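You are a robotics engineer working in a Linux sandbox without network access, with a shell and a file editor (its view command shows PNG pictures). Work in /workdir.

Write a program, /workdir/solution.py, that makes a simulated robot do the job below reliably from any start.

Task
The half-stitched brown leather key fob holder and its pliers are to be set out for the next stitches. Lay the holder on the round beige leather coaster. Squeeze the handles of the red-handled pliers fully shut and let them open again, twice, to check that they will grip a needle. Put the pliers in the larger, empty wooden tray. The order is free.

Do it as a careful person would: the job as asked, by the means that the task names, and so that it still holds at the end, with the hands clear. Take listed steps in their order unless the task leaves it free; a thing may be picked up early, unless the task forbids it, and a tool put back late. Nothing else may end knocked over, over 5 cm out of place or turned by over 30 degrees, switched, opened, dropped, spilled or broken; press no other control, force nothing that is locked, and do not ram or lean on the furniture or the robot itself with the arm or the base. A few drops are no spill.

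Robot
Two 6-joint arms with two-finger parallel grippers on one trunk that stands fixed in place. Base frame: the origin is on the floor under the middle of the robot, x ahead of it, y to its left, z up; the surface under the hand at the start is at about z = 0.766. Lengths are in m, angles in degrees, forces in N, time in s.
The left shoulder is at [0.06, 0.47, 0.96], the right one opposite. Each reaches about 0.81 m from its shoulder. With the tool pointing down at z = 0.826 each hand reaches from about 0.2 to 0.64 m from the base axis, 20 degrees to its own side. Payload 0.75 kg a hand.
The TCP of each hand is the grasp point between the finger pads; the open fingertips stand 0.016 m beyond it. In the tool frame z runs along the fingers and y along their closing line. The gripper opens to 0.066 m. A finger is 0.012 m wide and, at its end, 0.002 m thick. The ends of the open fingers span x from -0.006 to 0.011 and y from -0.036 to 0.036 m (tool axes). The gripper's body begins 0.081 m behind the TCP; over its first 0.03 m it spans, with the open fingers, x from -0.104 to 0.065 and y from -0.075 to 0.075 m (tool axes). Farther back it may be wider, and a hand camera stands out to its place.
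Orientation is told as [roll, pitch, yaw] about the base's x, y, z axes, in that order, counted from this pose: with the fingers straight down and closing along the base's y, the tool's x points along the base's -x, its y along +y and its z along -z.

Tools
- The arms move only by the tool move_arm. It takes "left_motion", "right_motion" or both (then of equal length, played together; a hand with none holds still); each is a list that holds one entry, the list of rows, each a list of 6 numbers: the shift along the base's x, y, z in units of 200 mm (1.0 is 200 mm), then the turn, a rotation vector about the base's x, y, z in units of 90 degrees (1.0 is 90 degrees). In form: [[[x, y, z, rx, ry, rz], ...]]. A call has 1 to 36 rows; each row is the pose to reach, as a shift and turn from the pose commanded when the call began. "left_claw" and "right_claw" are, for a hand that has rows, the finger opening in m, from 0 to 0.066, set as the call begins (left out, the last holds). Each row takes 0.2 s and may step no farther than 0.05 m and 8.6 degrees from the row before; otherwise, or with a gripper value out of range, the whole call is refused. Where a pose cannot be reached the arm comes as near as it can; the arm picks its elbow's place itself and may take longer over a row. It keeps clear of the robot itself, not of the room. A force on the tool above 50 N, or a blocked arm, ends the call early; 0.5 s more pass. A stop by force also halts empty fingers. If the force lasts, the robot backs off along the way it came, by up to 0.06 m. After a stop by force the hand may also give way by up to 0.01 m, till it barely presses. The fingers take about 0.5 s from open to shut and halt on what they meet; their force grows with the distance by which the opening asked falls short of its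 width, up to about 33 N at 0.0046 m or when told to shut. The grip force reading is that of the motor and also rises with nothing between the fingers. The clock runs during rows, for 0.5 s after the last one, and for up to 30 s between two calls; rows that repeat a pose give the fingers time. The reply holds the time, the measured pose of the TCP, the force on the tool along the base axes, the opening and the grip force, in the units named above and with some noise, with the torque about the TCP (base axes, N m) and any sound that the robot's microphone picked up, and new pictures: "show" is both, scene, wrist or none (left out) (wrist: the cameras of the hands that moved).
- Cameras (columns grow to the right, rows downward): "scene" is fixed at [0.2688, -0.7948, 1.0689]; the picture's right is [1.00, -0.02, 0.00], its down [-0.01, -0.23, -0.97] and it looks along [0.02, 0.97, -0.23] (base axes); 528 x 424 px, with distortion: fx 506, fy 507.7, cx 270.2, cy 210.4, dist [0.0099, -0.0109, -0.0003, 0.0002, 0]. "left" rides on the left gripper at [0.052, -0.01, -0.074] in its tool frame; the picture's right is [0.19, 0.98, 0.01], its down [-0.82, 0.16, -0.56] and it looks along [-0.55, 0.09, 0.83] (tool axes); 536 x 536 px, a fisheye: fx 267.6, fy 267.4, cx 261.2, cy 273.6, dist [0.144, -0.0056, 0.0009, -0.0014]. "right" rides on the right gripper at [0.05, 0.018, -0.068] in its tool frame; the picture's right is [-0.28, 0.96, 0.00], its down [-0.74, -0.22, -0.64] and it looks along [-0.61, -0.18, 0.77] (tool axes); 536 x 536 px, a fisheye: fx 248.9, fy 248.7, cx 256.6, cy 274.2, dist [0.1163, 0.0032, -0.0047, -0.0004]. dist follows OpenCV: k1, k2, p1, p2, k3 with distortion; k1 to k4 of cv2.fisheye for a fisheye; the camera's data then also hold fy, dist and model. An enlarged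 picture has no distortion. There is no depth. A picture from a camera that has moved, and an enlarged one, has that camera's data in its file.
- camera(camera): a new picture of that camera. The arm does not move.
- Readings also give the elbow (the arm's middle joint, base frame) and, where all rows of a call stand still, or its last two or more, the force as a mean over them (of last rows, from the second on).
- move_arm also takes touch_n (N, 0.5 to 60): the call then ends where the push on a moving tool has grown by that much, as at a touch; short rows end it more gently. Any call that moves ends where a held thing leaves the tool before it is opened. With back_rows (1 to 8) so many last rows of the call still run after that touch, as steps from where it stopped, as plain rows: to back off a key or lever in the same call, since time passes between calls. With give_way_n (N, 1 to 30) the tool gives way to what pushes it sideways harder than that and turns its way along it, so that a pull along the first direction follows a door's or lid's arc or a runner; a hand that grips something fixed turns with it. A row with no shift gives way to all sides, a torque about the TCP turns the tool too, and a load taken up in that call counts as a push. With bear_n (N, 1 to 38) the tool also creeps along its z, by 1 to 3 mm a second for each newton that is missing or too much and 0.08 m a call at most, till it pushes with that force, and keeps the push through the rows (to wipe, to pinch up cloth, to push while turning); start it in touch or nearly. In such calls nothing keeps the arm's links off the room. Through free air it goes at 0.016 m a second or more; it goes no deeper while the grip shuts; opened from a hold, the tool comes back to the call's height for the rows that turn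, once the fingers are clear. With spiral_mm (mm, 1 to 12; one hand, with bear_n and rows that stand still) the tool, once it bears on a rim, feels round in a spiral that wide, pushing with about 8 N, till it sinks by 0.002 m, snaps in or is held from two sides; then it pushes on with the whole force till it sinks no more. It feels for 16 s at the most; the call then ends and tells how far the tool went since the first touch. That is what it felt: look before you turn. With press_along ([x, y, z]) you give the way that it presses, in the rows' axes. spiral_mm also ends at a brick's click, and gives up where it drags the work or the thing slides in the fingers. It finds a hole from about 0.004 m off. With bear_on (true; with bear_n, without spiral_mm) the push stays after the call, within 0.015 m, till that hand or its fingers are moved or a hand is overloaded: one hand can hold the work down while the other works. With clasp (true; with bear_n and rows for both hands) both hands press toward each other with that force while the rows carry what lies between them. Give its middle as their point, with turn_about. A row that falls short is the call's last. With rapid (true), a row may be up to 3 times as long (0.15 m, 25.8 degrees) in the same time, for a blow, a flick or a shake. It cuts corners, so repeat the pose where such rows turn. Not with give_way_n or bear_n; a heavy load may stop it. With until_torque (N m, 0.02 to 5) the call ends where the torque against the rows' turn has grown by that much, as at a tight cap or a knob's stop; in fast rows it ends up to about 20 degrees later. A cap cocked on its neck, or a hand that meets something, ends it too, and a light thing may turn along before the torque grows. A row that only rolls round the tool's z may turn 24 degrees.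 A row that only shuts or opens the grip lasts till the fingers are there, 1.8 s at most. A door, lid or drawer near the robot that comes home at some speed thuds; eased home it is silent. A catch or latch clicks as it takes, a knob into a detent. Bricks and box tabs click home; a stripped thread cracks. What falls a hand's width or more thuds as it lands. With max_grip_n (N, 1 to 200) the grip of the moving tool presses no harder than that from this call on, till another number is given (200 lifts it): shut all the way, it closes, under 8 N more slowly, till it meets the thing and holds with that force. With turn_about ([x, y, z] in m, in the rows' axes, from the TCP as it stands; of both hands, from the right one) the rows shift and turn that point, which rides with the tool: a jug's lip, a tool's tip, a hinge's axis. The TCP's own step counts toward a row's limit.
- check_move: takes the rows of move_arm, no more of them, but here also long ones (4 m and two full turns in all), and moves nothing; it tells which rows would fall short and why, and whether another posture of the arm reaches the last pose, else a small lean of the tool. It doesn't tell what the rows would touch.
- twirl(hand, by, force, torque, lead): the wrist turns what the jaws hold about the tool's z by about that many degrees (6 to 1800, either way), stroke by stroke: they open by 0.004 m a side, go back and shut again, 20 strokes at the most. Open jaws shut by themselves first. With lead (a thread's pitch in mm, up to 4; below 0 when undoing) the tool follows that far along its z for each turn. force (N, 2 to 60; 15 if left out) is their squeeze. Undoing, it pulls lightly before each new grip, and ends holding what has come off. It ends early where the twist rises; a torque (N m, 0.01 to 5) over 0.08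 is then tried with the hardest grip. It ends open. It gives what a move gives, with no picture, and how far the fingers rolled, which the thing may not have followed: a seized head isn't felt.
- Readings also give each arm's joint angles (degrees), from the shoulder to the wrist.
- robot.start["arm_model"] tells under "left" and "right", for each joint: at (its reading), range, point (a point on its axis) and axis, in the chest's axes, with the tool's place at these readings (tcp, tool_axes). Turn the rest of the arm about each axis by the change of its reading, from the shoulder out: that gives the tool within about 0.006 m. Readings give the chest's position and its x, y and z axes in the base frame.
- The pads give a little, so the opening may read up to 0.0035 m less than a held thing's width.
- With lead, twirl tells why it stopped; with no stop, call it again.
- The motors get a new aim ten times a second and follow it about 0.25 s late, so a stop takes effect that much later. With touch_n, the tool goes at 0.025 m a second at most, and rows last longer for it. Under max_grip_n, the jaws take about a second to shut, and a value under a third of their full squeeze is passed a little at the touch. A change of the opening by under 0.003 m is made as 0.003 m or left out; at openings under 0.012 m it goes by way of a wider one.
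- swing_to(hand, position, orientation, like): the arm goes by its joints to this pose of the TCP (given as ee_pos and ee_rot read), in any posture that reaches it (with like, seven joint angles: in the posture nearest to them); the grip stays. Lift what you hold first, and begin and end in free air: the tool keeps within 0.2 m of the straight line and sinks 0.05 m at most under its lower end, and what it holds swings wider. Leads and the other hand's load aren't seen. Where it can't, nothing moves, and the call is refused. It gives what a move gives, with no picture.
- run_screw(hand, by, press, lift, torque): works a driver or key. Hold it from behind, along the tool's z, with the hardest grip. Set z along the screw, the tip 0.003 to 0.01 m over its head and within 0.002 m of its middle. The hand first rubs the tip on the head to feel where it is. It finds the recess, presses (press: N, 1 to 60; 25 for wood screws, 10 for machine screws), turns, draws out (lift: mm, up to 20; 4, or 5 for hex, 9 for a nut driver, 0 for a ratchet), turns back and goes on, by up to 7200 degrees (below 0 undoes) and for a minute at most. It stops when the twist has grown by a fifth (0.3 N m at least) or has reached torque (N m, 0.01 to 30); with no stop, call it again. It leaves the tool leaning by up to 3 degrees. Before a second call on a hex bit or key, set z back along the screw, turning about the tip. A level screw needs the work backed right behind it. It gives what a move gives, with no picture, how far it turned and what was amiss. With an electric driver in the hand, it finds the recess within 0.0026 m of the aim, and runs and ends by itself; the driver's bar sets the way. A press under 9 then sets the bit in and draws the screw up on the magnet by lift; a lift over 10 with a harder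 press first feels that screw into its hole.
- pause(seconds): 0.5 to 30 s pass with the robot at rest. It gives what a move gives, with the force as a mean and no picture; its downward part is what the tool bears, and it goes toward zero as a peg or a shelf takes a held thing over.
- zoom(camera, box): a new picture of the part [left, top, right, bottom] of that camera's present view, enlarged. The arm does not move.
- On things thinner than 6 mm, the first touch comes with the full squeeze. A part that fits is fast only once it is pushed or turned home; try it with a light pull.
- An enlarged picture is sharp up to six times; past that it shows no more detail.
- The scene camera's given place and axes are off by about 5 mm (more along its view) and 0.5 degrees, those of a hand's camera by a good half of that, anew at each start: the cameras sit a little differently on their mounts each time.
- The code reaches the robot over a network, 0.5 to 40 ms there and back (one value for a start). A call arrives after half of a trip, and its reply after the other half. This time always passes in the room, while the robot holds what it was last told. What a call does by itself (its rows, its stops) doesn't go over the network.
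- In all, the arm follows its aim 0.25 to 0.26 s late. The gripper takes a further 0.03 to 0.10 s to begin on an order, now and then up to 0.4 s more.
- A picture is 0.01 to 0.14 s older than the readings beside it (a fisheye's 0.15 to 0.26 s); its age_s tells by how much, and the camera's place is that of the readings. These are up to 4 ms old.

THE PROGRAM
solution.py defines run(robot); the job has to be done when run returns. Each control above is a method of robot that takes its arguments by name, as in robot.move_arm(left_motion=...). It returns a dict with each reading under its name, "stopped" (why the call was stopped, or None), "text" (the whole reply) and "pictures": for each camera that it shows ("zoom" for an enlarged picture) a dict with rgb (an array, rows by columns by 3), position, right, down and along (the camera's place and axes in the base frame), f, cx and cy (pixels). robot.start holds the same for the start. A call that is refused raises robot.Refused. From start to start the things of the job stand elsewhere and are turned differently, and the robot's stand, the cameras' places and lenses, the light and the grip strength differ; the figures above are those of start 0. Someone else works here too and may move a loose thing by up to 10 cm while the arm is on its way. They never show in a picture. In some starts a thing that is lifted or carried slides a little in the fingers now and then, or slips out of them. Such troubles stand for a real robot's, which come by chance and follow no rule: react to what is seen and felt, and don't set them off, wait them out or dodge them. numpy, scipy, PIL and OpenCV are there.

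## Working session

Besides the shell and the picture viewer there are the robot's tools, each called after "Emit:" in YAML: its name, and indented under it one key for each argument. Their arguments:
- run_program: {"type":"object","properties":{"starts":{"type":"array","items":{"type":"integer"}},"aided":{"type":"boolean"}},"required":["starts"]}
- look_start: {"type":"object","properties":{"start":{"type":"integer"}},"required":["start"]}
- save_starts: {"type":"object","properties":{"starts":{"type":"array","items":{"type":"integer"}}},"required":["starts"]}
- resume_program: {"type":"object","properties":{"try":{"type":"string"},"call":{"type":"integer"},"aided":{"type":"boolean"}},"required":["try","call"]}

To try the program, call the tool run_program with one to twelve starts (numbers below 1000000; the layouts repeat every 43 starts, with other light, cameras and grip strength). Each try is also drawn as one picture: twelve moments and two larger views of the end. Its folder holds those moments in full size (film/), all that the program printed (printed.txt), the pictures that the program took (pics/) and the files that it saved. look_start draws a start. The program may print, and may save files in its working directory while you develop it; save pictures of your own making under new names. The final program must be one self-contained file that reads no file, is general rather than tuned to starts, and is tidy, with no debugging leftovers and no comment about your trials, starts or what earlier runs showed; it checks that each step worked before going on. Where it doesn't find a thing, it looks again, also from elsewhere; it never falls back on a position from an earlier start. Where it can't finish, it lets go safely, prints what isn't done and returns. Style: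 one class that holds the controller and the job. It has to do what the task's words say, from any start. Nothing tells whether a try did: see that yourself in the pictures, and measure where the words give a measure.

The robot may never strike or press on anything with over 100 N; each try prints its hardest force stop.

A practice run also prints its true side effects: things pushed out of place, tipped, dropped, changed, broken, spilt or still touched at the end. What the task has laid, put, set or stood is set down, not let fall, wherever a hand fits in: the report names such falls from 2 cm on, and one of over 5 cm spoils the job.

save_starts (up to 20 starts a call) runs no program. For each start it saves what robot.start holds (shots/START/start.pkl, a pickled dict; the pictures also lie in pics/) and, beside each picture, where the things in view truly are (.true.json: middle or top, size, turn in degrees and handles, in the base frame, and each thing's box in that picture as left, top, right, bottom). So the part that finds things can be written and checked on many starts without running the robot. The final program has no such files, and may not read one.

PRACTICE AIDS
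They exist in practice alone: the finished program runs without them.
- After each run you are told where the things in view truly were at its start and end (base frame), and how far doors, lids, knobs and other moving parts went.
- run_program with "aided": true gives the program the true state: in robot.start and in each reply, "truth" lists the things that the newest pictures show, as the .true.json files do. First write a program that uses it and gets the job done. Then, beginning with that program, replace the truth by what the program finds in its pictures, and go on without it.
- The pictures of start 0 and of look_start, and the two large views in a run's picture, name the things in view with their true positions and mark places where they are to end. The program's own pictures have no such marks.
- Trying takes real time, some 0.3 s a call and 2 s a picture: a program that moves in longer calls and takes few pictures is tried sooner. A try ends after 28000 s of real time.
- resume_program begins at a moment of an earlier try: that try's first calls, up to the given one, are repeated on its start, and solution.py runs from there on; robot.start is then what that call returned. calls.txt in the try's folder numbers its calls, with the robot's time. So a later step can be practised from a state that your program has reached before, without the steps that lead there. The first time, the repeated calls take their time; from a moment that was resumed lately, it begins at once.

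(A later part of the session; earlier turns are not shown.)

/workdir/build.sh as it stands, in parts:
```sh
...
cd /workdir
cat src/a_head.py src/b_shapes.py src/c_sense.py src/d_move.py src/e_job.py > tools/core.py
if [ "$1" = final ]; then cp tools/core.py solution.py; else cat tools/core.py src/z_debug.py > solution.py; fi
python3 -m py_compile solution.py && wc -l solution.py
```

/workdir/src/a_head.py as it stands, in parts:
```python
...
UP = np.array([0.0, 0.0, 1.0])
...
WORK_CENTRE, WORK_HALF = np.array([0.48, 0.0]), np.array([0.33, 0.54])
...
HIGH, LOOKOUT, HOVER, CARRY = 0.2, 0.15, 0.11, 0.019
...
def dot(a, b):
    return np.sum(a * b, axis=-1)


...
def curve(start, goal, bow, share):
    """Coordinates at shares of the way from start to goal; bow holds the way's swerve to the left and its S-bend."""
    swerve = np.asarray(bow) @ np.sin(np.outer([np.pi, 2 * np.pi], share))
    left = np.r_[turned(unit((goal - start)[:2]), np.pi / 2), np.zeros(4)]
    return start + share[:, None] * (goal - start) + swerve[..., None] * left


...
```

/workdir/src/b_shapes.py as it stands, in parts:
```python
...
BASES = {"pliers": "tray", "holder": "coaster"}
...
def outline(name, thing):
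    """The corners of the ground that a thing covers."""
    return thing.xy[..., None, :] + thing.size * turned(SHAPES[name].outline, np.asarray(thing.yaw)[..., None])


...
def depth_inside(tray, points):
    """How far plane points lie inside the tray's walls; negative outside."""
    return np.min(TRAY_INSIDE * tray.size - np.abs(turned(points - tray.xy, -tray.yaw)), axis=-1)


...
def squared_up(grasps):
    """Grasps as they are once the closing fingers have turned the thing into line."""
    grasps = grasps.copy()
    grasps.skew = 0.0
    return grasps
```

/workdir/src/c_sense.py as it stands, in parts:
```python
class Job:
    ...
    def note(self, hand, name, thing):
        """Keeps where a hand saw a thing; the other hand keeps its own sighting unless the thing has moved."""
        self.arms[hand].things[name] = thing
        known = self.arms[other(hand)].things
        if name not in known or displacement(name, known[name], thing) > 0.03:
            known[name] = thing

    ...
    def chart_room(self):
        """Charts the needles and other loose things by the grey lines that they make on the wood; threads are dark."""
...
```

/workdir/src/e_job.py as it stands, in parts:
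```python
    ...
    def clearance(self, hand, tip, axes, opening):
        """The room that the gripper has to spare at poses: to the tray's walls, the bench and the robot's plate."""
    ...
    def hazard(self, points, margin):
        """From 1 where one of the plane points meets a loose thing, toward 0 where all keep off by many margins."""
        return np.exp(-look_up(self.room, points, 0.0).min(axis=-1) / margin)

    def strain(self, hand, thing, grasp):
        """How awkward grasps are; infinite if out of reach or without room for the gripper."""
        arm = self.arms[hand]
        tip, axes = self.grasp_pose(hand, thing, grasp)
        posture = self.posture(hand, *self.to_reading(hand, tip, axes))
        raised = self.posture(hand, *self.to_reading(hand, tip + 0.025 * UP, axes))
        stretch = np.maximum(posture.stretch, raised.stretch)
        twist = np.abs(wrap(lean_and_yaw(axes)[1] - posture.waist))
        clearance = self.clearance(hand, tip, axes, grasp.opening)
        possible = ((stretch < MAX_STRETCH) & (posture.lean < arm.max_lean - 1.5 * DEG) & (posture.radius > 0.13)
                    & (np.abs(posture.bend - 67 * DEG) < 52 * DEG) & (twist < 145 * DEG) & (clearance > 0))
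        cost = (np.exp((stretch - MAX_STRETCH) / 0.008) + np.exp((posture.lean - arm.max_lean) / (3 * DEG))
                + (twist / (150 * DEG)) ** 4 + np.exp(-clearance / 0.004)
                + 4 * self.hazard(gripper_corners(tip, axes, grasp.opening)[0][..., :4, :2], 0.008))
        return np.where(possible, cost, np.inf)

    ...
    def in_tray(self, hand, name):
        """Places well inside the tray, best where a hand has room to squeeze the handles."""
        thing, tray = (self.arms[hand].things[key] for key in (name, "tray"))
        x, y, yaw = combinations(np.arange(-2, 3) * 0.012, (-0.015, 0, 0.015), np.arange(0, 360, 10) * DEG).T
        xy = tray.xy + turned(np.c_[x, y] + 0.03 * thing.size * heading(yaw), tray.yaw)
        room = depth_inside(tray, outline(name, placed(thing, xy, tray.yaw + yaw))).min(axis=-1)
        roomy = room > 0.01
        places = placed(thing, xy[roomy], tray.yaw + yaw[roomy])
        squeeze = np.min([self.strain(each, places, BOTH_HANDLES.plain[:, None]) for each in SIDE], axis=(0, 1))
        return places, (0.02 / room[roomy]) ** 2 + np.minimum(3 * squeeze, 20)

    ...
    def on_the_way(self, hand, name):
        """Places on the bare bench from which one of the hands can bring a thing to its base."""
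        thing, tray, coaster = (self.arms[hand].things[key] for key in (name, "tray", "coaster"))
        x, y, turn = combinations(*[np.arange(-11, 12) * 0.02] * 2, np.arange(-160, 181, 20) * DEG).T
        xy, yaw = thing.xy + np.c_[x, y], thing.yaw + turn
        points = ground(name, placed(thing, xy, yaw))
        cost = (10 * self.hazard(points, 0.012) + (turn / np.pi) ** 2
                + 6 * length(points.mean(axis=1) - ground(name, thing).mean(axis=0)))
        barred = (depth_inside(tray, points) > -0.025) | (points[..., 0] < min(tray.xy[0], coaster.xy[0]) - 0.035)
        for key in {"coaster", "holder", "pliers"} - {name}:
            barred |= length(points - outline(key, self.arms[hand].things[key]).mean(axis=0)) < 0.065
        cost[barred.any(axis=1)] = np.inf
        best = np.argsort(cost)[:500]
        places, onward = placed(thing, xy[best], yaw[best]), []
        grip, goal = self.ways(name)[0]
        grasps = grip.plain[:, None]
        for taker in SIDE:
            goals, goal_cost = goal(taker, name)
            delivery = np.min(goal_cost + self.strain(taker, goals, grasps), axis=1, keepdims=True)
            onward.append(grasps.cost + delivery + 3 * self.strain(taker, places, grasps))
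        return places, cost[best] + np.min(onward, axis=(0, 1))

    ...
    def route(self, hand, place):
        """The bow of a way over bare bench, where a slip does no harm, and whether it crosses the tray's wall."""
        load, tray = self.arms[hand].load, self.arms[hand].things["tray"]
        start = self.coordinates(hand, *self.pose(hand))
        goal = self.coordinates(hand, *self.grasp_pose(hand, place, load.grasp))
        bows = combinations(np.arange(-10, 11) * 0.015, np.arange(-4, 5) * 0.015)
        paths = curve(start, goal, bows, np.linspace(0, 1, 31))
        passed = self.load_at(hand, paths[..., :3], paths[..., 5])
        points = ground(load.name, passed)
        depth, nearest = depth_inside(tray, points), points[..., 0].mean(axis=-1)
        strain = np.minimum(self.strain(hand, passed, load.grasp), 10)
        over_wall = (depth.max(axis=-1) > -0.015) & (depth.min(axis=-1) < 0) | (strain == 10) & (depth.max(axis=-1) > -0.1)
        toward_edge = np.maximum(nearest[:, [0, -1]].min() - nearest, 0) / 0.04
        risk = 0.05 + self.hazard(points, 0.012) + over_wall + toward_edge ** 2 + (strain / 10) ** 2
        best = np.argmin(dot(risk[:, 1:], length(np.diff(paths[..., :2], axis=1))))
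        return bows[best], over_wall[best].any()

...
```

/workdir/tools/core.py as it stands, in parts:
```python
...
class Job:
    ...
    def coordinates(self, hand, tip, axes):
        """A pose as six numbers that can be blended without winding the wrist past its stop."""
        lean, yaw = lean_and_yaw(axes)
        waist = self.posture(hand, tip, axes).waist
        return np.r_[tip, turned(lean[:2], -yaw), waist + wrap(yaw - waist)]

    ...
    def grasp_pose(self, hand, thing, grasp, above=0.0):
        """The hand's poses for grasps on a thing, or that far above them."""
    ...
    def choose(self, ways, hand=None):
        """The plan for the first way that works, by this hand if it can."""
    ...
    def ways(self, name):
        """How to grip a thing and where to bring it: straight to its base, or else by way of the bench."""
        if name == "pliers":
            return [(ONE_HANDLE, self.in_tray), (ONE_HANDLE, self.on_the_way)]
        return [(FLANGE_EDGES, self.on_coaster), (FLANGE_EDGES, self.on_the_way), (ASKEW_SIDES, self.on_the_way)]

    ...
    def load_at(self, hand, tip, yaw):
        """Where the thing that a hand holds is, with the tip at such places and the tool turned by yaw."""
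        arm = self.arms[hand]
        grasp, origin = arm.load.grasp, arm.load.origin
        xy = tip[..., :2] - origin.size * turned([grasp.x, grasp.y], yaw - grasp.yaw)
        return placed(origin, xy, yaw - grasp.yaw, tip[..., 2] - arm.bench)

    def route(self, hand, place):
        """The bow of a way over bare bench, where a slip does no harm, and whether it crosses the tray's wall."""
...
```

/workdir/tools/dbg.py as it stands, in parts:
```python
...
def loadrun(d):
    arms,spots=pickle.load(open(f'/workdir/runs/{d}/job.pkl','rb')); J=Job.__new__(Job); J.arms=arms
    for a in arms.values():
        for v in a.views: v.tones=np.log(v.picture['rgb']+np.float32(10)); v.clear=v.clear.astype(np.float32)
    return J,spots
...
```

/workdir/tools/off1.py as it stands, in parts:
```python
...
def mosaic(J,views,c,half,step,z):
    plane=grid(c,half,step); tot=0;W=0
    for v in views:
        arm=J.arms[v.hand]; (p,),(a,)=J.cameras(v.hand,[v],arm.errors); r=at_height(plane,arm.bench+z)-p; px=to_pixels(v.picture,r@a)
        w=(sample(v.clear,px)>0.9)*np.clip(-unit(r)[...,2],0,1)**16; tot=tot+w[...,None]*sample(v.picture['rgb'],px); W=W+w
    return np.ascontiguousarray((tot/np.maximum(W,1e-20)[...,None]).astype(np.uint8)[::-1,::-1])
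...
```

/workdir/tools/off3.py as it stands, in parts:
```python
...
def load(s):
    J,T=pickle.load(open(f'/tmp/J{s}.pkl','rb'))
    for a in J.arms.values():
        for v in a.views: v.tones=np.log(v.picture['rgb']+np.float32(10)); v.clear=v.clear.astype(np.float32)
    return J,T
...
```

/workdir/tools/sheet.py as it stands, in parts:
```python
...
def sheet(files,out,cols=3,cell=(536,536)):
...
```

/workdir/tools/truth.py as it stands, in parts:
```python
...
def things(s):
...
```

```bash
        self.last = []
        try: super().check_tray(hand)
        finally: self.keep("tray", [self.arms[hand].views[-1]], True, self.last, "check"); self.last = []
    def let_go(self):
        self.say("TROUBLE", str(__import__("sys").exc_info()[1])[:90]); super().let_go()
    def touch_down(self, hand, *a''')
sub(Z,'''    global PEEK
''','''    global PEEK, print
    import builtins
    print = lambda *a, **k: builtins.print(*([a[0], "slip"] if len(a) > 1 and "left the tool" in str(a[1]) and not k else a), **k)
''')
sub(Z,'pickle.dump(self.joints,','np.save("room.npy", np.float16(self.room)); pickle.dump(self.joints,')
s=open('/workdir/tools/offplan.py').read()
s=s.replace("J.clutter=lambda h,p:np.zeros(p.shape[:-1])","J.room=np.ones((660,1080))").replace("(HULL-TIP)","BODY")
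s=s.replace("(('pliers',[(HANDLES,J.in_place)]),('pliers',J.ways('pliers')),","(('pliers',J.ways('pliers')),('pliers',[(BOTH_HANDLES,J.in_place)]),").replace("except RuntimeError","except LookupError")
s=s.replace("np.round(p.grasp[2:5]/DEG)","np.round(np.r_[p.grasp.x*1000*DEG,p.grasp.yaw,p.grasp.skew,p.grasp.pitch,p.grasp.roll]/DEG)")
s=s.replace("""        if p.targets!=J.on_the_way: break
        o[-1]+=f' RELAY {length(p.place.xy-th.xy):.2f}'
        for a in J.arms.values(): a.things[name]=p.place
""","""        for a in J.arms.values(): a.things[name]=p.place
        if p.targets!=J.on_the_way: break
        o[-1]+=f' RELAY {length(p.place.xy-th.xy):.2f}'
""").replace("' | '.join(o)","' | '.join(o).replace(', ',',')")
open('/workdir/tools/offplan.py','w').write(s)
EOF
./build.sh && OMP_NUM_THREADS=1 python3 tools/offplan.py
```

```text
1262 solution.py
0 p:r [-40,-16,0,0,0] c0.6 turn-26 cl283 | p:r [-60,0,0,0,0] c0.1 turn0 cl431 | h:l [2,0,-15,40,-3] c9.0 turn-40 cl165 RELAY 0.04 | h:l [2,0,0,15,0] c0.2 turn0 cl95 1.6
1 p:l [-40,164,0,35,0] c2.3 turn12 cl336 | p:r [-60,0,0,-15,0] c0.6 turn0 cl606 | h:l [2,0,-18,45,-3] c12.8 turn-40 cl272 RELAY 0.07 | h:l [2,0,0,25,0] c0.3 turn0 cl124 1.4
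2 p:l [-40,-16,0,0,0] c1.8 turn60 cl196 RELAY 0.04 | p:r [-40,16,0,20,0] c1.2 turn-52 cl238 | p:r [-60,0,0,5,0] c0.2 turn0 cl569 | h:l [2,0,-21,40,-6] c18.6 turn-60 cl143 RELAY 0.04 | h:l [2,0,0,20,0] c0.2 turn0 cl159 3.0
3 p:r [-40,-16,0,5,0] c1.0 turn31 cl140 | p:r [-60,0,0,10,0] c0.3 turn0 cl123 | h:r [2,0,0,45,0] c1.3 turn20 cl123 0.4
4 p:r [-40,-16,0,-5,0] c0.7 turn-168 cl1000 | p:r [-60,0,0,0,0] c0.1 turn0 cl1000 | h:r [2,0,0,35,0] c0.7 turn30 cl1000 0.6
5 p:l [-40,16,0,40,0] c2.0 turn-33 cl211 | p:r [-60,180,0,-5,0] c0.3 turn0 cl212 | h:l [2,0,-9,45,-3] c6.1 turn-40 cl321 RELAY 0.04 | h:l [2,0,0,20,0] c0.2 turn0 cl368 1.3
6 p:r [-40,-16,0,-10,0] c0.6 turn-164 cl310 | p:r [-60,0,0,0,0] c0.1 turn0 cl527 | h:r [2,0,0,45,0] c2.3 turn-20 cl219 RELAY 0.09 | h:l [2,0,0,25,0] c0.3 turn-10 cl96 1.4
7 p:r [-40,164,0,-15,0] c1.3 turn-4 cl186 | p:r [-60,180,0,-5,0] c0.4 turn0 cl289 | h:r [2,0,0,30,0] c0.4 turn10 cl137 0.5
8 p:r [-40,16,0,-5,0] c0.8 turn29 cl1000 | p:r [-60,0,0,0,0] c0.1 turn0 cl1000 | h:l [2,0,-18,45,-3] c12.8 turn-60 cl1000 RELAY 0.04 | h:l [2,0,0,25,0] c0.3 turn0 cl1000 1.5
9 p:r [-40,196,0,30,0] c1.5 turn92 cl128 | p:r [-60,180,0,0,0] c0.4 turn0 cl351 | h:r [2,0,0,25,0] c0.4 turn60 cl213 0.5
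10 p:r [-40,164,0,10,0] c1.1 turn10 cl135 | p:r [-60,180,0,-5,0] c0.4 turn0 cl175 | h:r [2,0,0,35,0] c0.6 turn0 cl181 0.4
11 p:r [-40,164,0,0,0] c1.4 turn39 cl92 | p:r [-60,180,0,-5,0] c0.6 turn0 cl355 | h:r [2,0,0,10,0] c0.1 turn20 cl105 0.4
12 p:r [-40,16,0,-5,0] c0.5 turn114 cl161 | p:r [-60,0,0,0,0] c0.1 turn0 cl132 | h:r [2,0,0,30,0] c0.4 turn10 cl212 0.7
13 p:r [-40,196,0,0,0] c0.9 turn3 cl83 | p:r [-60,180,0,0,0] c0.3 turn0 cl66 | h:r [2,0,0,35,0] c0.7 turn10 cl165 0.3
14 p:r [-40,16,0,-5,0] c0.8 turn60 cl81 | p:r [-60,0,0,0,0] c0.1 turn0 cl86 | h:l [2,0,-15,40,-9] c17.5 turn-40 cl132 RELAY 0.06 | h:l [2,0,0,15,0] c0.1 turn-10 cl140 1.7
15 p:r [-40,16,0,35,0] c1.6 turn-66 cl268 | p:r [-60,0,0,10,0] c0.2 turn0 cl577 | h:l [2,0,-18,45,-6] c15.7 turn-60 cl174 RELAY 0.04 | h:l [2,0,0,25,0] c0.3 turn0 cl192 1.4
16 p:r [-40,16,0,0,0] c0.6 turn-15 cl250 | p:r [-60,0,0,0,0] c0.1 turn0 cl417 | h:r [2,0,0,45,0] c2.1 turn-20 cl214 RELAY 0.08 | h:l [2,0,0,5,0] c0.1 turn-10 cl60 1.4
17 p:r [-40,196,0,0,0] c0.9 turn-26 cl182 | p:r [-60,180,0,0,0] c0.3 turn0 cl531 | h:r [2,0,0,20,0] c0.3 turn20 cl125 0.4
18 p:r [-40,164,0,0,0] c1.1 turn71 cl1000 | p:r [-60,180,0,-5,0] c0.4 turn0 cl1000 | h:r [2,0,0,25,0] c0.4 turn30 cl1000 0.4
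19 p:r [-40,16,0,35,0] c1.6 turn95 cl246 | p:r [-60,0,0,0,0] c0.1 turn0 cl439 | h:l [2,0,-24,40,-6] c22.1 turn-40 cl147 RELAY 0.07 | h:l [2,0,0,15,0] c0.1 turn-10 cl148 1.7
```

```bash
cd /workdir && cat > tools/offroute.py <<'EOF'
import sys,time; sys.path.insert(0,'/workdir/tools')
from dbg import *
ims=[]
for d in sys.argv[1:]:
    J,S=loadrun(d); J.squeezes=0
    for a in J.arms.values(): a.things={}; a.overview=a.views[:6]; a.load=None
    for sp in sorted([s for s in S if s['ok'] and s['n']==S[0]['n']],key=lambda s:s['thing'].score): J.note(sp['hand'],sp['name'],sp['thing'])
    t=time.time(); J.chart_room(); t1=time.time()-t
    im=mosaic(J,J.arms['left'].overview+J.arms['right'].overview,WORK_CENTRE,WORK_HALF,0.001,0.001)[::-1,::-1].copy()
    im[J.room==0]=(255,0,0)
    px=lambda p:np.int32((p-WORK_CENTRE+WORK_HALF)[...,::-1]*1000)
    for name in ('pliers','holder'):
        for k in range(3):
            p=J.choose(J.ways(name)); a=J.arms[p.hand]; o=a.things[name]
            a.load=SimpleNamespace(name=name,grasp=squared_up(p.grasp),origin=o); pose=J.grasp_pose(p.hand,o,p.grasp); J.pose=lambda h:pose
            t=time.time(); bow,ow=J.route(p.hand,p.place); print(d,name,p.hand,bow,ow,round(t1,1),round(time.time()-t,2))
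            path=curve(J.coordinates(p.hand,*pose),J.coordinates(p.hand,*J.grasp_pose(p.hand,p.place,a.load.grasp)),bow,np.linspace(0,1,7))
            O=outline(name,J.load_at(p.hand,path[:,:3],path[:,5])); cv2.polylines(im,list(px(O)),True,(0,255,255) if name=='holder' else (0,0,255),1)
            a.load=None
            for b in J.arms.values(): b.things[name]=p.place
            if p.targets!=J.on_the_way: break
    c=px((J.arms['left'].things['tray'].xy+J.arms['left'].things['coaster'].xy)/2)[0]; c=np.clip(c,330,750)
    ims.append((np.ascontiguousarray(im[:660,c-330:c+330][::-1,::-1]),d))
sheet(ims,'/workdir/view/a.png',3,(520,520))
EOF
OMP_NUM_THREADS=1 python3 tools/offroute.py 006_start0 006_start1 006_start2 006_start7 007_start3 007_start10
```

```text
006_start0 pliers right [0.03 0.  ] True 5.3 0.07
006_start0 holder left [0. 0.] False 5.3 0.08
006_start0 holder left [0.14 0.01] False 5.3 0.08
006_start1 pliers left [0. 0.] True 5.2 0.07
006_start1 holder left [ 0.06 -0.01] False 5.2 0.08
006_start1 holder left [0. 0.] False 5.2 0.08
006_start2 pliers left [0. 0.] False 5.3 0.07
006_start2 pliers right [0.01 0.  ] True 5.3 0.07
006_start2 holder left [0.01 0.  ] False 5.3 0.09
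006_start2 holder left [0.03 0.  ] False 5.3 0.08
006_start7 pliers right [-0.07  0.01] True 5.4 0.07
006_start7 holder right [ 0.09 -0.01] False 5.4 0.08
007_start3 pliers right [0.09 0.01] True 5.3 0.07
007_start3 holder right [0.03 0.  ] False 5.3 0.09
007_start10 pliers right [0.03 0.  ] True 5.4 0.08
007_start10 holder right [0.15 0.01] False 5.4 0.09
```

View /workdir/view/a.png

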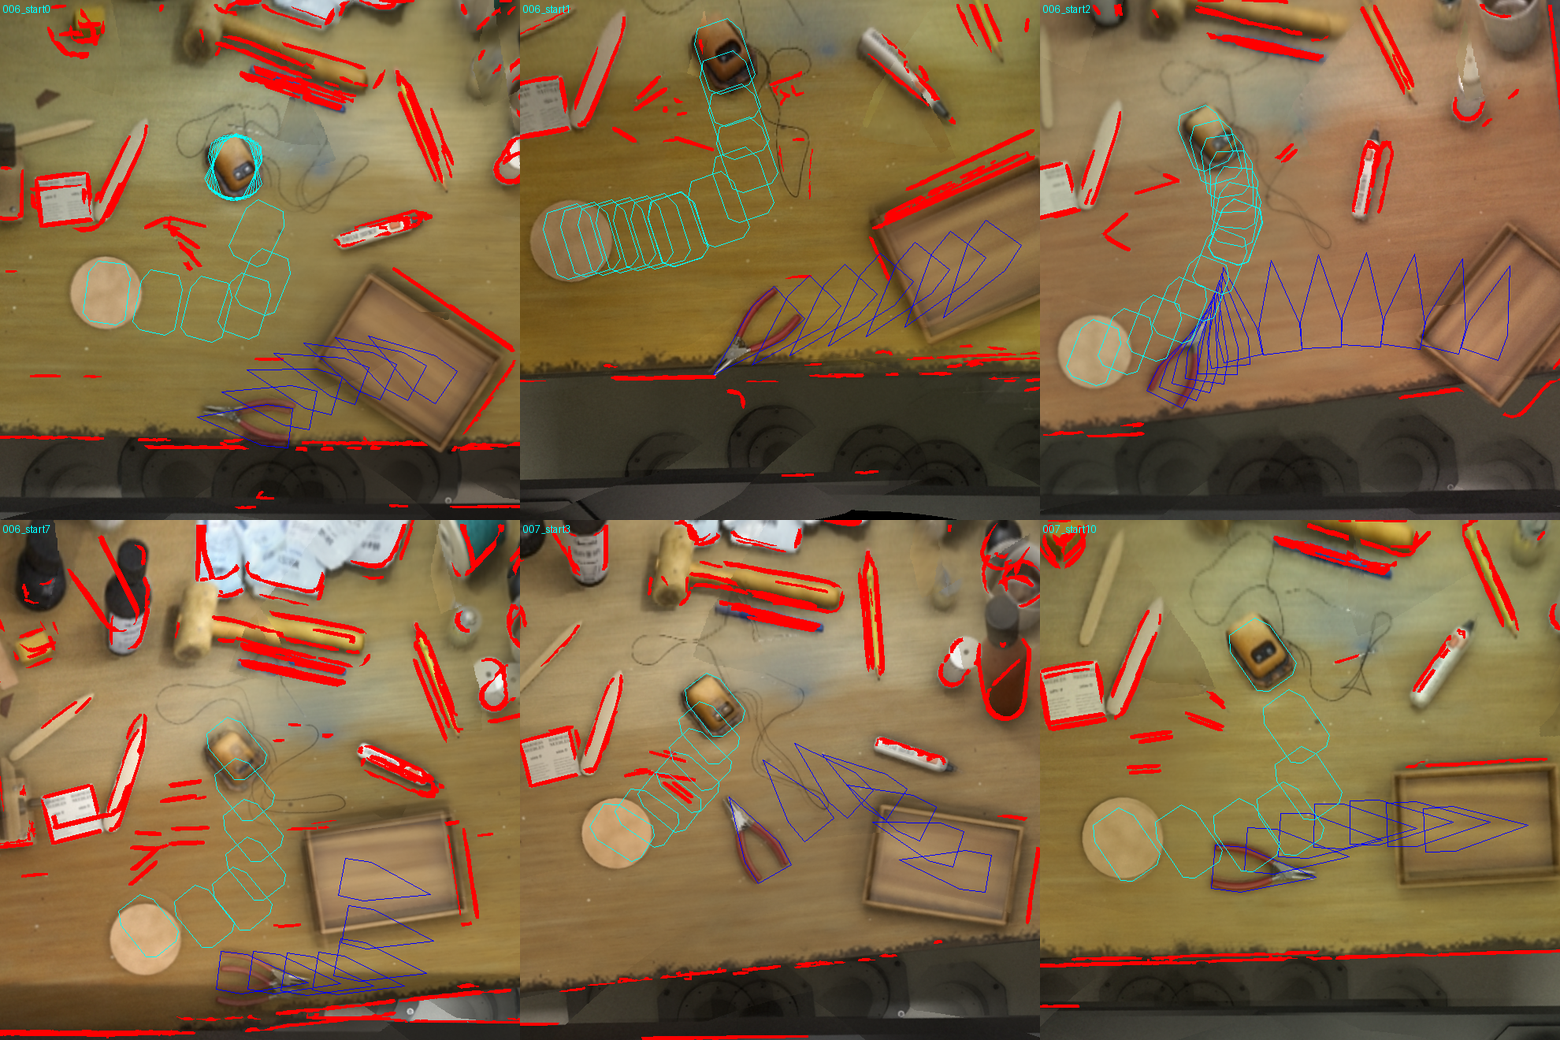

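```bash
cd /workdir && cat > tools/ed.py <<'EOF'
def sub(path, old, new):
    s=open(path).read(); assert s.count(old)==1,(path,old,s.count(old)); open(path,'w').write(s.replace(old,new))
def between(path, a, b, new):
    s=open(path).read(); i=s.index(a); j=s.index(b,i) if b else len(s); open(path,'w').write(s[:i]+new+s[j:])
A,B,C,D,E,Z=('/workdir/src/'+n for n in('a_head.py','b_shapes.py','c_sense.py','d_move.py','e_job.py','z_debug.py'))
EOF
PYTHONPATH=tools python3 - <<'EOF'
from ed import *
sub(E,'''    def strain(self, hand, thing, grasp):''','''    def strain(self, hand, thing, grasp, above=0.0):''')
sub(E,'''        clearance = self.clearance(hand, tip, axes, grasp.opening)''','''        clearance = self.clearance(hand, tip + above * UP, axes, grasp.opening)''')
between(E,'        depth, nearest = depth_inside','        best = np.argmin(dot(risk','''        depth = depth_inside(tray, points)
        over_wall = (depth.max(axis=-1) > -0.015) & (depth.min(axis=-1) < 0)
        strain = np.minimum(self.strain(hand, passed, load.grasp, CARRY), 10) / 10
        risk = 0.1 + 4 * self.hazard(points, 0.012) + self.brink(hand, points) ** 2 + np.maximum(over_wall, strain ** 2)
''')
sub(E,'''    def strain(self''','''    def brink(self, hand, points):
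        """Above 1 where the middle of plane points is much nearer to the bench's edge than tray and coaster are."""
        safe = min(self.arms[hand].things[base].xy[0] for base in BASES.values())
        return np.maximum(safe - points[..., 0].mean(axis=-1), 0) / 0.05

    def strain(self''')
between(E,'        thing, tray, coaster = (self.arms[hand].things[key] for key in (name, "tray", "coaster"))\n        x, y, turn','        x, y, turn','''        thing, tray = (self.arms[hand].things[key] for key in (name, "tray"))
''')
sub(E,'''        cost = (10 * self.hazard(points, 0.012) + (turn / np.pi) ** 2
''','''        cost = (10 * self.hazard(points, 0.012) + 5 * self.brink(hand, points) ** 2 + (turn / np.pi) ** 2
''')
sub(E,'''(depth_inside(tray, points) > -0.025) | (points[..., 0] < min(tray.xy[0], coaster.xy[0]) - 0.035)''','depth_inside(tray, points) > -0.025')
EOF
./build.sh; OMP_NUM_THREADS=1 python3 tools/offroute.py 006_start0 006_start7 007_start3
```

```text
1266 solution.py
006_start0 pliers right [0.04 0.  ] True 5.7 0.07
006_start0 holder left [0. 0.] False 5.7 0.09
006_start0 holder left [0.14 0.  ] False 5.7 0.09
006_start7 pliers right [-0.06  0.01] True 5.3 0.07
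006_start7 holder right [ 0.09 -0.01] False 5.3 0.08
007_start3 pliers right [0. 0.] True 5.0 0.07
007_start3 holder right [ 0.14 -0.01] False 5.0 0.08
```

View /workdir/view/a.png

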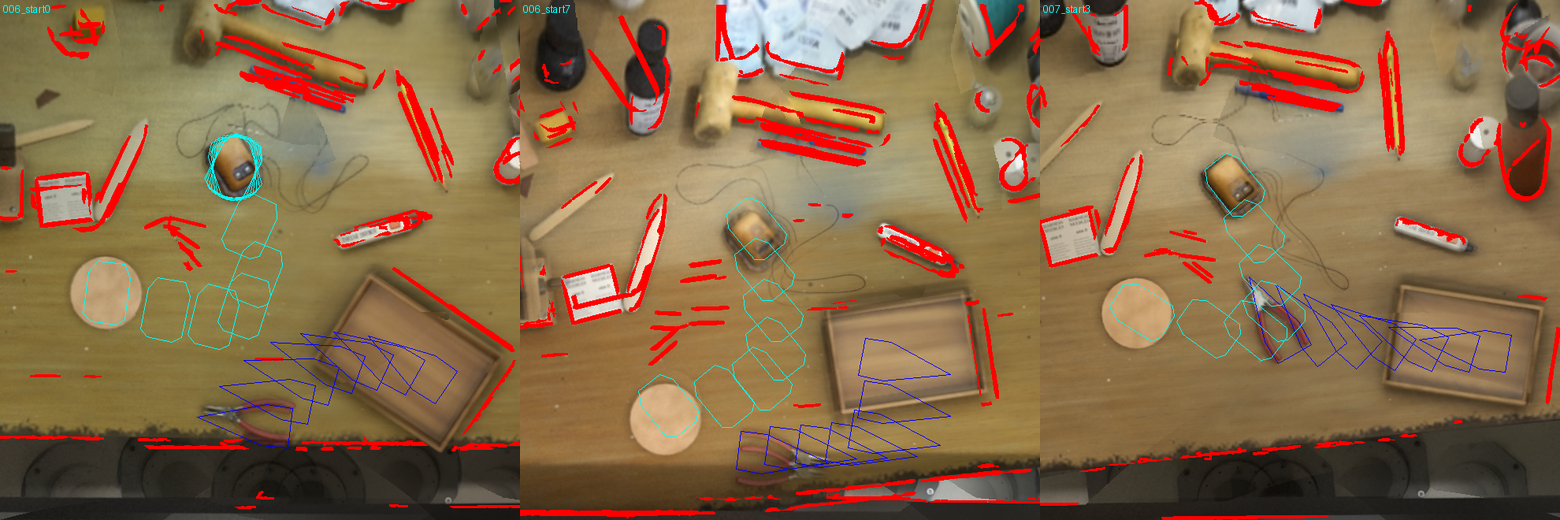

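Emit:
run_program:
  starts: [1,7,11,14]
  aided: true

```text
start 1: the program ran to its end; ended at 333 s after 164 calls; force stops 0; side effects: none; picture: runs/008_start1/film.png
truly, at the start (base frame, m): leather key fob holder middle [0.724, 0.216, 0.867], turned -146.0 degrees; leather coaster blank middle [0.496, 0.415, 0.857], turned -78.0 degrees; pliers handle middle [0.362, 0.174, 0.86], turned to 11.0 degrees (shut 11.0, open 0.0); needle-nose pliers middle [0.373, 0.2, 0.86], turned 137.0 degrees; finished work tray middle [0.487, -0.095, 0.869], turned -66.0 degrees; spare harness needle middle [0.617, 0.259, 0.855], turned -109.0 degrees; thread burner button middle [0.683, -0.019, 0.874], slid to -0.0 (shut 0.0, open 0.002); thread burner middle [0.693, -0.009, 0.864], turned -132.0 degrees; waxed thread middle [0.653, 0.146, 0.857]; edge gum bottle middle [0.574, -0.364, 0.937], turned -58.0 degrees; lid middle [0.468, 0.642, 0.991], turned 104.0 degrees; car key fob unlock button middle [0.705, 0.213, 0.872], slid to -0.0 (shut 0.0, open 0.001); harness needle middle [0.695, 0.14, 0.856], turned 109.0 degrees; saddle tan dye bottle middle [0.468, 0.642, 0.925], turned 104.0 degrees; opened needle packet middle [0.669, 0.457, 0.856], its own corners [[0.628, 0.49, 0.855], [0.64, 0.413, 0.855], [0.71, 0.424, 0.855], [0.698, 0.501, 0.855]], 100% lying open; bone folder middle [0.714, 0.375, 0.858], turned -23.0 degrees
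truly, at the end (base frame, m): leather key fob holder middle [0.497, 0.414, 0.871], turned -160.0 degrees; leather coaster blank middle [0.498, 0.415, 0.857], turned -77.0 degrees; pliers handle middle [0.459, -0.099, 0.867], turned to 11.0 degrees (shut 11.0, open 0.0); needle-nose pliers middle [0.477, -0.078, 0.866], turned 120.0 degrees; finished work tray middle [0.487, -0.095, 0.869], turned -66.0 degrees; car key fob unlock button middle [0.478, 0.414, 0.876], slid to -0.0 (shut 0.0, open 0.001); car key fob lock button middle [0.483, 0.401, 0.876], slid to -0.0 (shut 0.0, open 0.001); lid middle [0.574, -0.364, 1.014], turned -58.0 degrees; car key fob middle [0.499, 0.415, 0.868], turned -159.0 degrees; lid middle [0.468, 0.642, 0.991], turned 104.0 degrees; thread tail middle [0.516, 0.362, 0.858]; edge gum bottle middle [0.574, -0.364, 0.937], turned -58.0 degrees; saddle tan dye bottle middle [0.468, 0.642, 0.925], turned 104.0 degrees; waxed thread middle [0.581, 0.278, 0.857]; spare harness needle middle [0.617, 0.259, 0.855], turned -109.0 degrees
truly, parts that move: pliers handle turns from 11 (shut) to 0 (open) degrees: 11 at the start, -0 to 11 on the way, 11 at the end; thread burner button slides from 0 (shut) to 2 (open) mm: -0 at the start, -0 to -0 on the way, -0 at the end; car key fob unlock button slides from 0 (shut) to 1 (open) mm: -0 at the start, -0 to -0 on the way, -0 at the end; clamp jaw slides from 0 (shut) to 9 (open) mm: 0 at the start, 0 to 0 on the way, 0 at the end; clamp screw turns from 0 (shut) to 720 (open) degrees: 0 at the start, 0 to 0 on the way, 0 at the end; car key fob lock button slides from 0 (shut) to 1 (open) mm: -0 at the start, -0 to -0 on the way, -0 at the end; burnisher spindle turns from 0 (shut) to 360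 (open) degrees: 0 at the start, 0 to 0 on the way, 0 at the end
Trouble: slip
calls 164 cpu 69

start 7: the program ran to its end; ended at 257 s after 135 calls; force stops 0; side effects: none; picture: runs/008_start7/film.png
truly, at the start (base frame, m): leather key fob holder middle [0.512, 0.017, 0.757], turned -141.0 degrees; leather coaster blank middle [0.286, 0.127, 0.747], turned 77.0 degrees; pliers handle middle [0.238, -0.016, 0.75], turned to 11.0 degrees (shut 11.0, open 0.0); needle-nose pliers middle [0.214, -0.023, 0.75], turned -92.0 degrees; finished work tray middle [0.355, -0.173, 0.757], turned -81.0 degrees; clamp screw middle [0.446, 0.294, 0.825], turned to 0.0 degrees (shut 0.0, open 720.0); spare harness needle middle [0.37, 0.13, 0.746], turned -49.0 degrees; opened needle packet middle [0.445, 0.221, 0.746], its own corners [[0.406, 0.246, 0.746], [0.423, 0.18, 0.746], [0.483, 0.196, 0.746], [0.466, 0.261, 0.746]], 100% lying open; spare harness needle middle [0.409, 0.075, 0.746], turned -88.0 degrees; bone folder middle [0.49, 0.153, 0.749], turned -18.0 degrees; clamp jaw middle [0.438, 0.366, 0.827], slid to 0.0 (shut 0.0, open 0.008); car key fob unlock button middle [0.496, 0.012, 0.761], slid to -0.0 (shut 0.0, open 0.001); glue spatula middle [0.555, 0.247, 0.749], turned -52.0 degrees; lid middle [0.668, 0.158, 0.851], turned -66.0 degrees; thread tail middle [0.518, -0.02, 0.746]; thread burner button middle [0.482, -0.207, 0.762], slid to -0.0 (shut 0.0, open 0.002)
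truly, at the end (base frame, m): leather key fob holder middle [0.283, 0.131, 0.76], turned -131.0 degrees; leather coaster blank middle [0.288, 0.131, 0.747], turned 78.0 degrees; pliers handle middle [0.353, -0.175, 0.756], turned to 11.0 degrees (shut 11.0, open 0.0); needle-nose pliers middle [0.329, -0.179, 0.756], turned -99.0 degrees; finished work tray middle [0.355, -0.173, 0.757], turned -81.0 degrees; clamp jaw middle [0.438, 0.366, 0.827], slid to 0.0 (shut 0.0, open 0.008); clamp screw middle [0.446, 0.294, 0.825], turned to 0.0 degrees (shut 0.0, open 720.0); leather offcut middle [0.451, 0.438, 0.747], turned 4.0 degrees; pen pot middle [0.404, -0.564, 0.795], turned -19.0 degrees; leather offcut middle [0.498, 0.477, 0.747], turned -14.0 degrees; punching pad middle [0.465, 0.629, 0.778], turned -86.0 degrees; opened needle packet middle [0.445, 0.221, 0.746], its own corners [[0.406, 0.246, 0.746], [0.423, 0.18, 0.746], [0.483, 0.196, 0.746], [0.466, 0.261, 0.746]], 100% lying open; granite slab middle [0.465, 0.629, 0.76], turned -83.0 degrees; car key fob middle [0.285, 0.132, 0.758], turned -131.0 degrees; car key fob unlock button middle [0.269, 0.123, 0.764], slid to -0.0 (shut 0.0, open 0.001); thread burner button middle [0.482, -0.207, 0.762], slid to -0.0 (shut 0.0, open 0.002)
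truly, parts that move: pliers handle turns from 11 (shut) to 0 (open) degrees: 11 at the start, -0 to 11 on the way, 11 at the end; clamp screw turns from 0 (shut) to 720 (open) degrees: 0 at the start, 0 to 0 on the way, 0 at the end; clamp jaw slides from 0 (shut) to 8 (open) mm: 0 at the start, 0 to 0 on the way, 0 at the end; car key fob unlock button slides from 0 (shut) to 1 (open) mm: -0 at the start, -0 to -0 on the way, -0 at the end; thread burner button slides from 0 (shut) to 2 (open) mm: -0 at the start, -0 to -0 on the way, -0 at the end; press ram slides from 0 (shut) to 26 (open) mm: -0 at the start, -0 to -0 on the way, -0 at the end; press lever turns from 0 (shut) to 87 (open) degrees: -0 at the start, -0 to -0 on the way, -0 at the end; red key loop ring turns from -140 (shut) to 140 (open) degrees: -0 at the start, -0 to -0 on the way, -0 at the end
Trouble: slip
calls 135 cpu 61

start 11: the program ran to its end; ended at 608 s after 304 calls; force stops 0; side effects: none; picture: runs/008_start11/film.png
truly, at the start (base frame, m): leather key fob holder middle [0.527, -0.12, 0.766], turned -153.0 degrees; leather coaster blank middle [0.301, 0.081, 0.757], turned -103.0 degrees; pliers handle middle [0.391, -0.024, 0.76], turned to 11.0 degrees (shut 11.0, open 0.0); needle-nose pliers middle [0.37, -0.012, 0.759], turned -138.0 degrees; finished work tray middle [0.256, -0.305, 0.766], turned -85.0 degrees; thread burner button middle [0.487, -0.339, 0.771], slid to -0.0 (shut 0.0, open 0.002); thread burner middle [0.496, -0.33, 0.763], turned -136.0 degrees; waxed thread middle [0.482, -0.201, 0.758]; spare harness needle middle [0.433, 0.003, 0.755], turned -102.0 degrees; clamp screw middle [0.525, 0.163, 0.834], turned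 to 0.0 degrees (shut 0.0, open 720.0); harness needle middle [0.572, -0.23, 0.756], turned 24.0 degrees; harness needle middle [0.589, -0.25, 0.756], turned -102.0 degrees; car key fob lock button middle [0.517, -0.132, 0.77], slid to -0.0 (shut 0.0, open 0.001); pencil middle [0.585, -0.364, 0.758], turned -165.0 degrees; broken needle point middle [0.449, -0.023, 0.756], turned -76.0 degrees; thread spool middle [0.5, -0.466, 0.776], turned -89.0 degrees
truly, at the end (base frame, m): leather key fob holder middle [0.306, 0.077, 0.769], turned -124.0 degrees; leather coaster blank middle [0.305, 0.083, 0.757], turned -103.0 degrees; pliers handle middle [0.228, -0.313, 0.765], turned to 11.0 degrees (shut 11.0, open 0.0); needle-nose pliers middle [0.243, -0.295, 0.765], turned 120.0 degrees; finished work tray middle [0.258, -0.304, 0.766], turned -85.0 degrees; lid middle [0.363, -0.578, 0.869], turned 147.0 degrees; dark brown dye bottle middle [0.363, -0.578, 0.814], turned 147.0 degrees; thread spool middle [0.5, -0.466, 0.776], turned -89.0 degrees; thread burner button middle [0.487, -0.339, 0.771], slid to -0.0 (shut 0.0, open 0.002); leather offcut middle [0.491, 0.312, 0.756], turned 48.0 degrees; thread burner middle [0.496, -0.33, 0.763], turned -136.0 degrees; leather wallet back middle [0.453, -0.624, 0.758], turned -92.0 degrees; clamp jaw middle [0.534, 0.235, 0.836], slid to 0.0 (shut 0.0, open 0.007); dyeing board middle [0.496, -0.629, 0.756], turned -96.0 degrees; dye dish middle [0.57, -0.52, 0.773], turned -96.0 degrees; pencil middle [0.585, -0.364, 0.758], turned -165.0 degrees
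truly, parts that move: pliers handle turns from 11 (shut) to 0 (open) degrees: 11 at the start, -0 to 11 on the way, 11 at the end; thread burner button slides from 0 (shut) to 2 (open) mm: -0 at the start, -0 to -0 on the way, -0 at the end; clamp screw turns from 0 (shut) to 720 (open) degrees: 0 at the start, 0 to 0 on the way, 0 at the end; car key fob lock button slides from 0 (shut) to 1 (open) mm: -0 at the start, -0 to -0 on the way, -0 at the end; car key fob unlock button slides from 0 (shut) to 1 (open) mm: -0 at the start, -0 to -0 on the way, -0 at the end; clamp jaw slides from 0 (shut) to 7 (open) mm: 0 at the start, 0 to 0 on the way, 0 at the end; red key loop rivet slides from 0 (shut) to 2 (open) mm: 0 at the start, 0 to 0 on the way, 0 at the end; red key loop ring turns from -140 (shut) to 140 (open) degrees: -0 at the start, -0 to -0 on the way, -0 at the end
Trouble: slip
Trouble: not found: coaster
Trouble: not found: coaster
Not done: lay the holder on the coaster
calls 304 cpu 108

start 14: the program ran to its end; ended at 320 s after 162 calls; force stops 0; side effects: none; picture: runs/008_start14/film.png
truly, at the start (base frame, m): leather key fob holder middle [0.592, 0.073, 0.768], turned -140.0 degrees; leather coaster blank middle [0.421, 0.145, 0.758], turned 124.0 degrees; pliers handle middle [0.313, 0.062, 0.761], turned to 11.0 degrees (shut 11.0, open 0.0); needle-nose pliers middle [0.3, 0.042, 0.761], turned -53.0 degrees; finished work tray middle [0.399, -0.237, 0.769], turned 2.0 degrees; thread burner middle [0.557, -0.196, 0.765], turned -60.0 degrees; thread burner button middle [0.563, -0.207, 0.773], slid to -0.0 (shut 0.0, open 0.002); clamp screw middle [0.524, 0.353, 0.837], turned to 0.0 degrees (shut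 0.0, open 720.0); lid middle [0.589, -0.33, 0.897], turned -133.0 degrees; opened needle packet middle [0.523, 0.279, 0.757], its own corners [[0.484, 0.304, 0.757], [0.502, 0.238, 0.757], [0.562, 0.254, 0.757], [0.545, 0.32, 0.757]], 100% lying open; bone folder middle [0.57, 0.211, 0.759], turned -17.0 degrees; edge gum bottle middle [0.589, -0.33, 0.829], turned -133.0 degrees; clamp jaw middle [0.515, 0.427, 0.839], slid to 0.0 (shut 0.0, open 0.008); waxed thread middle [0.62, 0.009, 0.76]; waxed thread middle [0.629, 0.112, 0.76]; lid middle [0.53, -0.442, 0.876], turned 161.0 degrees
truly, at the end (base frame, m): leather key fob holder middle [0.42, 0.145, 0.771], turned 159.0 degrees; leather coaster blank middle [0.423, 0.143, 0.758], turned 123.0 degrees; pliers handle middle [0.408, -0.249, 0.767], turned to 11.0 degrees (shut 11.0, open 0.0); needle-nose pliers middle [0.397, -0.227, 0.767], turned -173.0 degrees; finished work tray middle [0.4, -0.236, 0.769], turned 2.0 degrees; clamp jaw middle [0.515, 0.427, 0.839], slid to 0.0 (shut 0.0, open 0.008); lid middle [0.53, -0.442, 0.876], turned 161.0 degrees; clamp screw middle [0.524, 0.353, 0.837], turned to 0.0 degrees (shut 0.0, open 720.0); black dye bottle middle [0.53, -0.442, 0.819], turned 161.0 degrees; lid middle [0.589, -0.33, 0.897], turned -133.0 degrees; car key fob unlock button middle [0.409, 0.157, 0.775], slid to -0.0 (shut 0.0, open 0.001); opened needle packet middle [0.523, 0.279, 0.757], its own corners [[0.484, 0.304, 0.757], [0.502, 0.238, 0.757], [0.562, 0.254, 0.757], [0.545, 0.32, 0.757]], 100% lying open; car key fob lock button middle [0.404, 0.145, 0.775], slid to -0.0 (shut 0.0, open 0.001); edge gum bottle middle [0.589, -0.33, 0.829], turned -133.0 degrees; car key fob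 middle [0.423, 0.144, 0.769], turned 159.0 degrees; spare harness needle middle [0.495, 0.171, 0.757], turned -82.0 degrees
truly, parts that move: pliers handle turns from 11 (shut) to 0 (open) degrees: 11 at the start, -0 to 11 on the way, 11 at the end; thread burner button slides from 0 (shut) to 2 (open) mm: -0 at the start, -0 to -0 on the way, -0 at the end; clamp screw turns from 0 (shut) to 720 (open) degrees: 0 at the start, 0 to 0 on the way, 0 at the end; clamp jaw slides from 0 (shut) to 8 (open) mm: 0 at the start, 0 to 0 on the way, 0 at the end; car key fob unlock button slides from 0 (shut) to 1 (open) mm: -0 at the start, -0 to -0 on the way, -0 at the end; car key fob lock button slides from 0 (shut) to 1 (open) mm: -0 at the start, -0 to -0 on the way, -0 at the end
Trouble: the fingers were halted 10 mm too high at the holder
calls 162 cpu 66
```

```bash
cd /workdir && python3 tools/held.py 008_start{1,7,11,14} | sed 's/  */ /g'; for s in 1 7 11 14; do echo == $s; grep -E "check|MISS|coaster|not conf" runs/008_start$s/log.txt | grep -v plan | sed -n '3,14p' | sed 's/xy.*size/s/; s/lift [0-9.]* //' | cut -c1-120; done; grep -h "TRUE shut" runs/008_start*/log.txt | awk '{printf "%s ",$NF}'
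```

```text
== 008_start1

[51 t123] pliers left [-40. -18. 196. 0. 40. 0.] -> 7.8 20.6 z4.4: [0,0,0,0] [-8,-3,0,2].. [-8,-3,-1,0]
[79 t176] pliers right [-60. 0. 0. 0. 0. 0.] -> 43.9 19.9 z10.6:
[83 t181] pliers right [-60. 0. 0. 0. 0. 0.] -> 43.7 19.5 z10.9: [105 t224] STOP row 4/5 slip
[122 t258] holder left [ 2. 0. 0. -18. 45. -6.] -> 55.8 10.8 z7.2: [-1,-1,0,15] [1,5,-2,16]...
[146 t297] holder left [2. 0. 0. 0. 0. 0.] -> 60.4 19.4 z-0.3: [0,0,0,1] [5,0,0,0]..
== 008_start7

[46 t112] pliers right [-40. 18. 164. 0. -10. 0.] -> 7.2 28.4 z3.8: [0,0,-2,3] [2,3,-1,2]. [1,2,1,0]
[71 t153] pliers right [-60. 0. 180. 0. -5. 0.] -> 37.8 27.7 z6.4:
[75 t158] pliers right [-60. 0. 180. 0. -5. 0.] -> 37.8 27.6 z6.4:
[94 t187] holder right [ 2. 0. 0. 0. 30. 0.] -> 52.2 27.9 z5.1: [1,0,1,1]. [98 t193] STOP row 8/22 slip
[99 t194] holder right [ 2. 0. 0. 0. 30. 0.] -> 0.0 22.0 z24.8:
[117 t222] holder right [ 2. 0. 0. 0. 20. 0.] -> 52.2 28.3 z5.4: [0,0,0,1]. [-2,-2,0,1].
== 008_start11

[46 t114] pliers right [-40. -18. 196. 0. 5. 0.] -> 7.0 30.1 z2.3: [0,0,1,2] [49 t120] STOP row 13/22 slip
[50 t122] pliers right [-40. -18. 196. 0. 5. 0.] -> 0.0 24.2 z50.7:
[72 t165] pliers right [-40. -18. 196. 0. -5. 0.] -> 6.7 29.9 z0.3: [0,-1,1,1] [-8,23,-2,5] [-7,24,-2,3] [-7,23,0,0]
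[97 t213] pliers right [-60. 0. 0. 0. 15. 0.] -> 37.6 29.6 z6.5:
[101 t217] pliers right [-60. 0. 0. 0. 15. 0.] -> 37.6 29.7 z6.5:
[119 t246] holder right [ 2. 0. 0. 0. 15. 0.] -> 52.2 29.9 z4.5: [0,0,0,1] [5,3,1,0].. ![215 t431] TROUBLE not found: coaster ![304 t608] TROUBLE not found: coaster
== 008_start14

[46 t113] pliers right [-40. 18. 164. 0. 15. 0.] -> 6.8 25.8 z2.3: [0,0,-1,1] [2,54,0,2]. [1,54,0,0]
[72 t161] pliers right [-60. 0. 180. 0. 0. 0.] -> 38.4 26.6 z6.6:
[76 t166] pliers right [-60. 0. 180. 0. 0. 0.] -> 38.4 25.8 z6.8:
[97 t207] holder left [ 2. 0. 0. -21. 40. -6.] -> 47.3 11.7 z8.6: [0,0,0,1]. [-2,4,0,2] [-2,4,0,0]... !gers were halted 10 mm too high at the holder
[138 t274] holder left [ 2. 0. 0. 0. 25. 0.] -> 53.0 26.1 z1.6: [-1,1,0,1]...
== 1
[39 t104]   not confirmed pliers s 1.163 score 0.18/0.18 seen 0.96
[55 t131] check tray left 1 s 1.116 score 0.38/0.86 seen 0.31 []
[71 t163]   not confirmed pliers s 1.135 score 0.03/0.03 seen 1.00
[93 t201] same coaster left 1 s 1.098 score 0.93/0.93 seen 1.00 []
[111 t236] same coaster left 1 s 1.098 score 0.93/0.93 seen 1.00 []
[114 t243]   not confirmed holder s 1.165 score 0.26/0.26 seen 0.90
[135 t280] same coaster left 1 s 1.100 score 0.93/0.93 seen 1.00 []
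[158 t317]   not confirmed coaster s 1.098 score 0.67/0.67 seen 0.75
[158 t317] see coaster left 1 s 1.098 score 0.67/0.67 seen 0.75 [0.22, 0.21, 0.16]
[162 t328]   not confirmed coaster s 1.099 score 0.68/0.68 seen 0.78
[162 t328] see coaster left 1 s 1.099 score 0.68/0.68 seen 0.78 [0.21, 0.2, 0.19]
== 7
[50 t119] check tray right 1 s 0.936 score 0.72/0.89 seen 0.56 []
[60 t135]   not confirmed pliers s 0.968 score 0.59/0.59 seen 1.00
[63 t140]   not confirmed pliers s 0.970 score 0.61/0.61 seen 1.00
[83 t169] same coaster right 1 s 0.961 score 0.96/0.96 seen 1.00 []
[106 t204] same coaster right 1 s 0.961 score 0.95/0.95 seen 1.00 []
[109 t209]   not confirmed holder s 0.990 score 0.11/0.11 seen 1.00
[129 t241] same coaster right 1 s 0.964 score 0.84/0.84 seen 0.70 []
[131 t246]   not confirmed pliers s 0.969 score 0.59/0.59 seen 1.00
[133 t251] same coaster right 1 s 0.960 score 0.85/0.85 seen 0.70 []
== 11
[31 t57] MISS tray left 6 s 1.051 score 0.46/0.46 seen 1.00 [0.44, 0.42, 0.41]
[34 t92]   not confirmed tray s 0.884 score 0.77/0.77 seen 0.91
[60 t141]   not confirmed pliers s 0.987 score 0.00/0.00 seen 1.00
[76 t174] check tray right 1 s 0.925 score 0.39/0.51 seen 0.53 []
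[86 t193]   not confirmed pliers s 0.965 score 0.62/0.62 seen 1.00
[109 t230] same coaster right 1 s 0.948 score 0.78/0.78 seen 1.00 []
[131 t267]   not confirmed coaster s 0.947 score 0.22/0.25 seen 0.63
[131 t267] MISS coaster right 1 s 0.930 score 0.28/0.28 seen 1.00 [0.25, 0.24, 0.24]
[133 t271]   not confirmed coaster s 0.945 score 0.17/0.17 seen 0.70
[133 t271] MISS coaster right 1 s 0.824 score 0.31/0.31 seen 1.00 [0.29, 0.28, 0.27]
[135 t278]   not confirmed coaster s 0.865 score 0.22/0.40 seen 0.40
[135 t278] MISS coaster right 1 s 0.928 score 0.29/0.29 seen 1.00 [0.28, 0.25, 0.24]
== 14
[31 t58] see coaster right 6 s 0.979 score 0.95/0.95 seen 1.00 [0.42, 0.4, 0.37]
[51 t126] check tray right 1 s 0.977 score 0.38/0.92 seen 0.29 []
[86 t184] same coaster left 1 s 0.975 score 0.95/0.95 seen 1.00 []
[89 t192]   not confirmed holder s 0.880 score 0.08/0.08 seen 0.93
[112 t231] same coaster left 1 s 0.972 score 0.94/0.94 seen 1.00 []
[127 t256] same coaster left 1 s 0.969 score 0.95/0.95 seen 1.00 []
[150 t295] same coaster left 1 s 0.974 score 0.74/0.74 seen 0.73 []
[160 t315] same coaster left 1 s 0.973 score 0.75/0.75 seen 0.75 []
11.0 -0.0 -0.0 11.0 11.0 11.0 11.0 11.0 -0.0 -0.0 11.0 11.0 -0.0 -0.0 11.0 11.0 11.0 -0.0 -0.0 11.0 11.0 11.0 
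```

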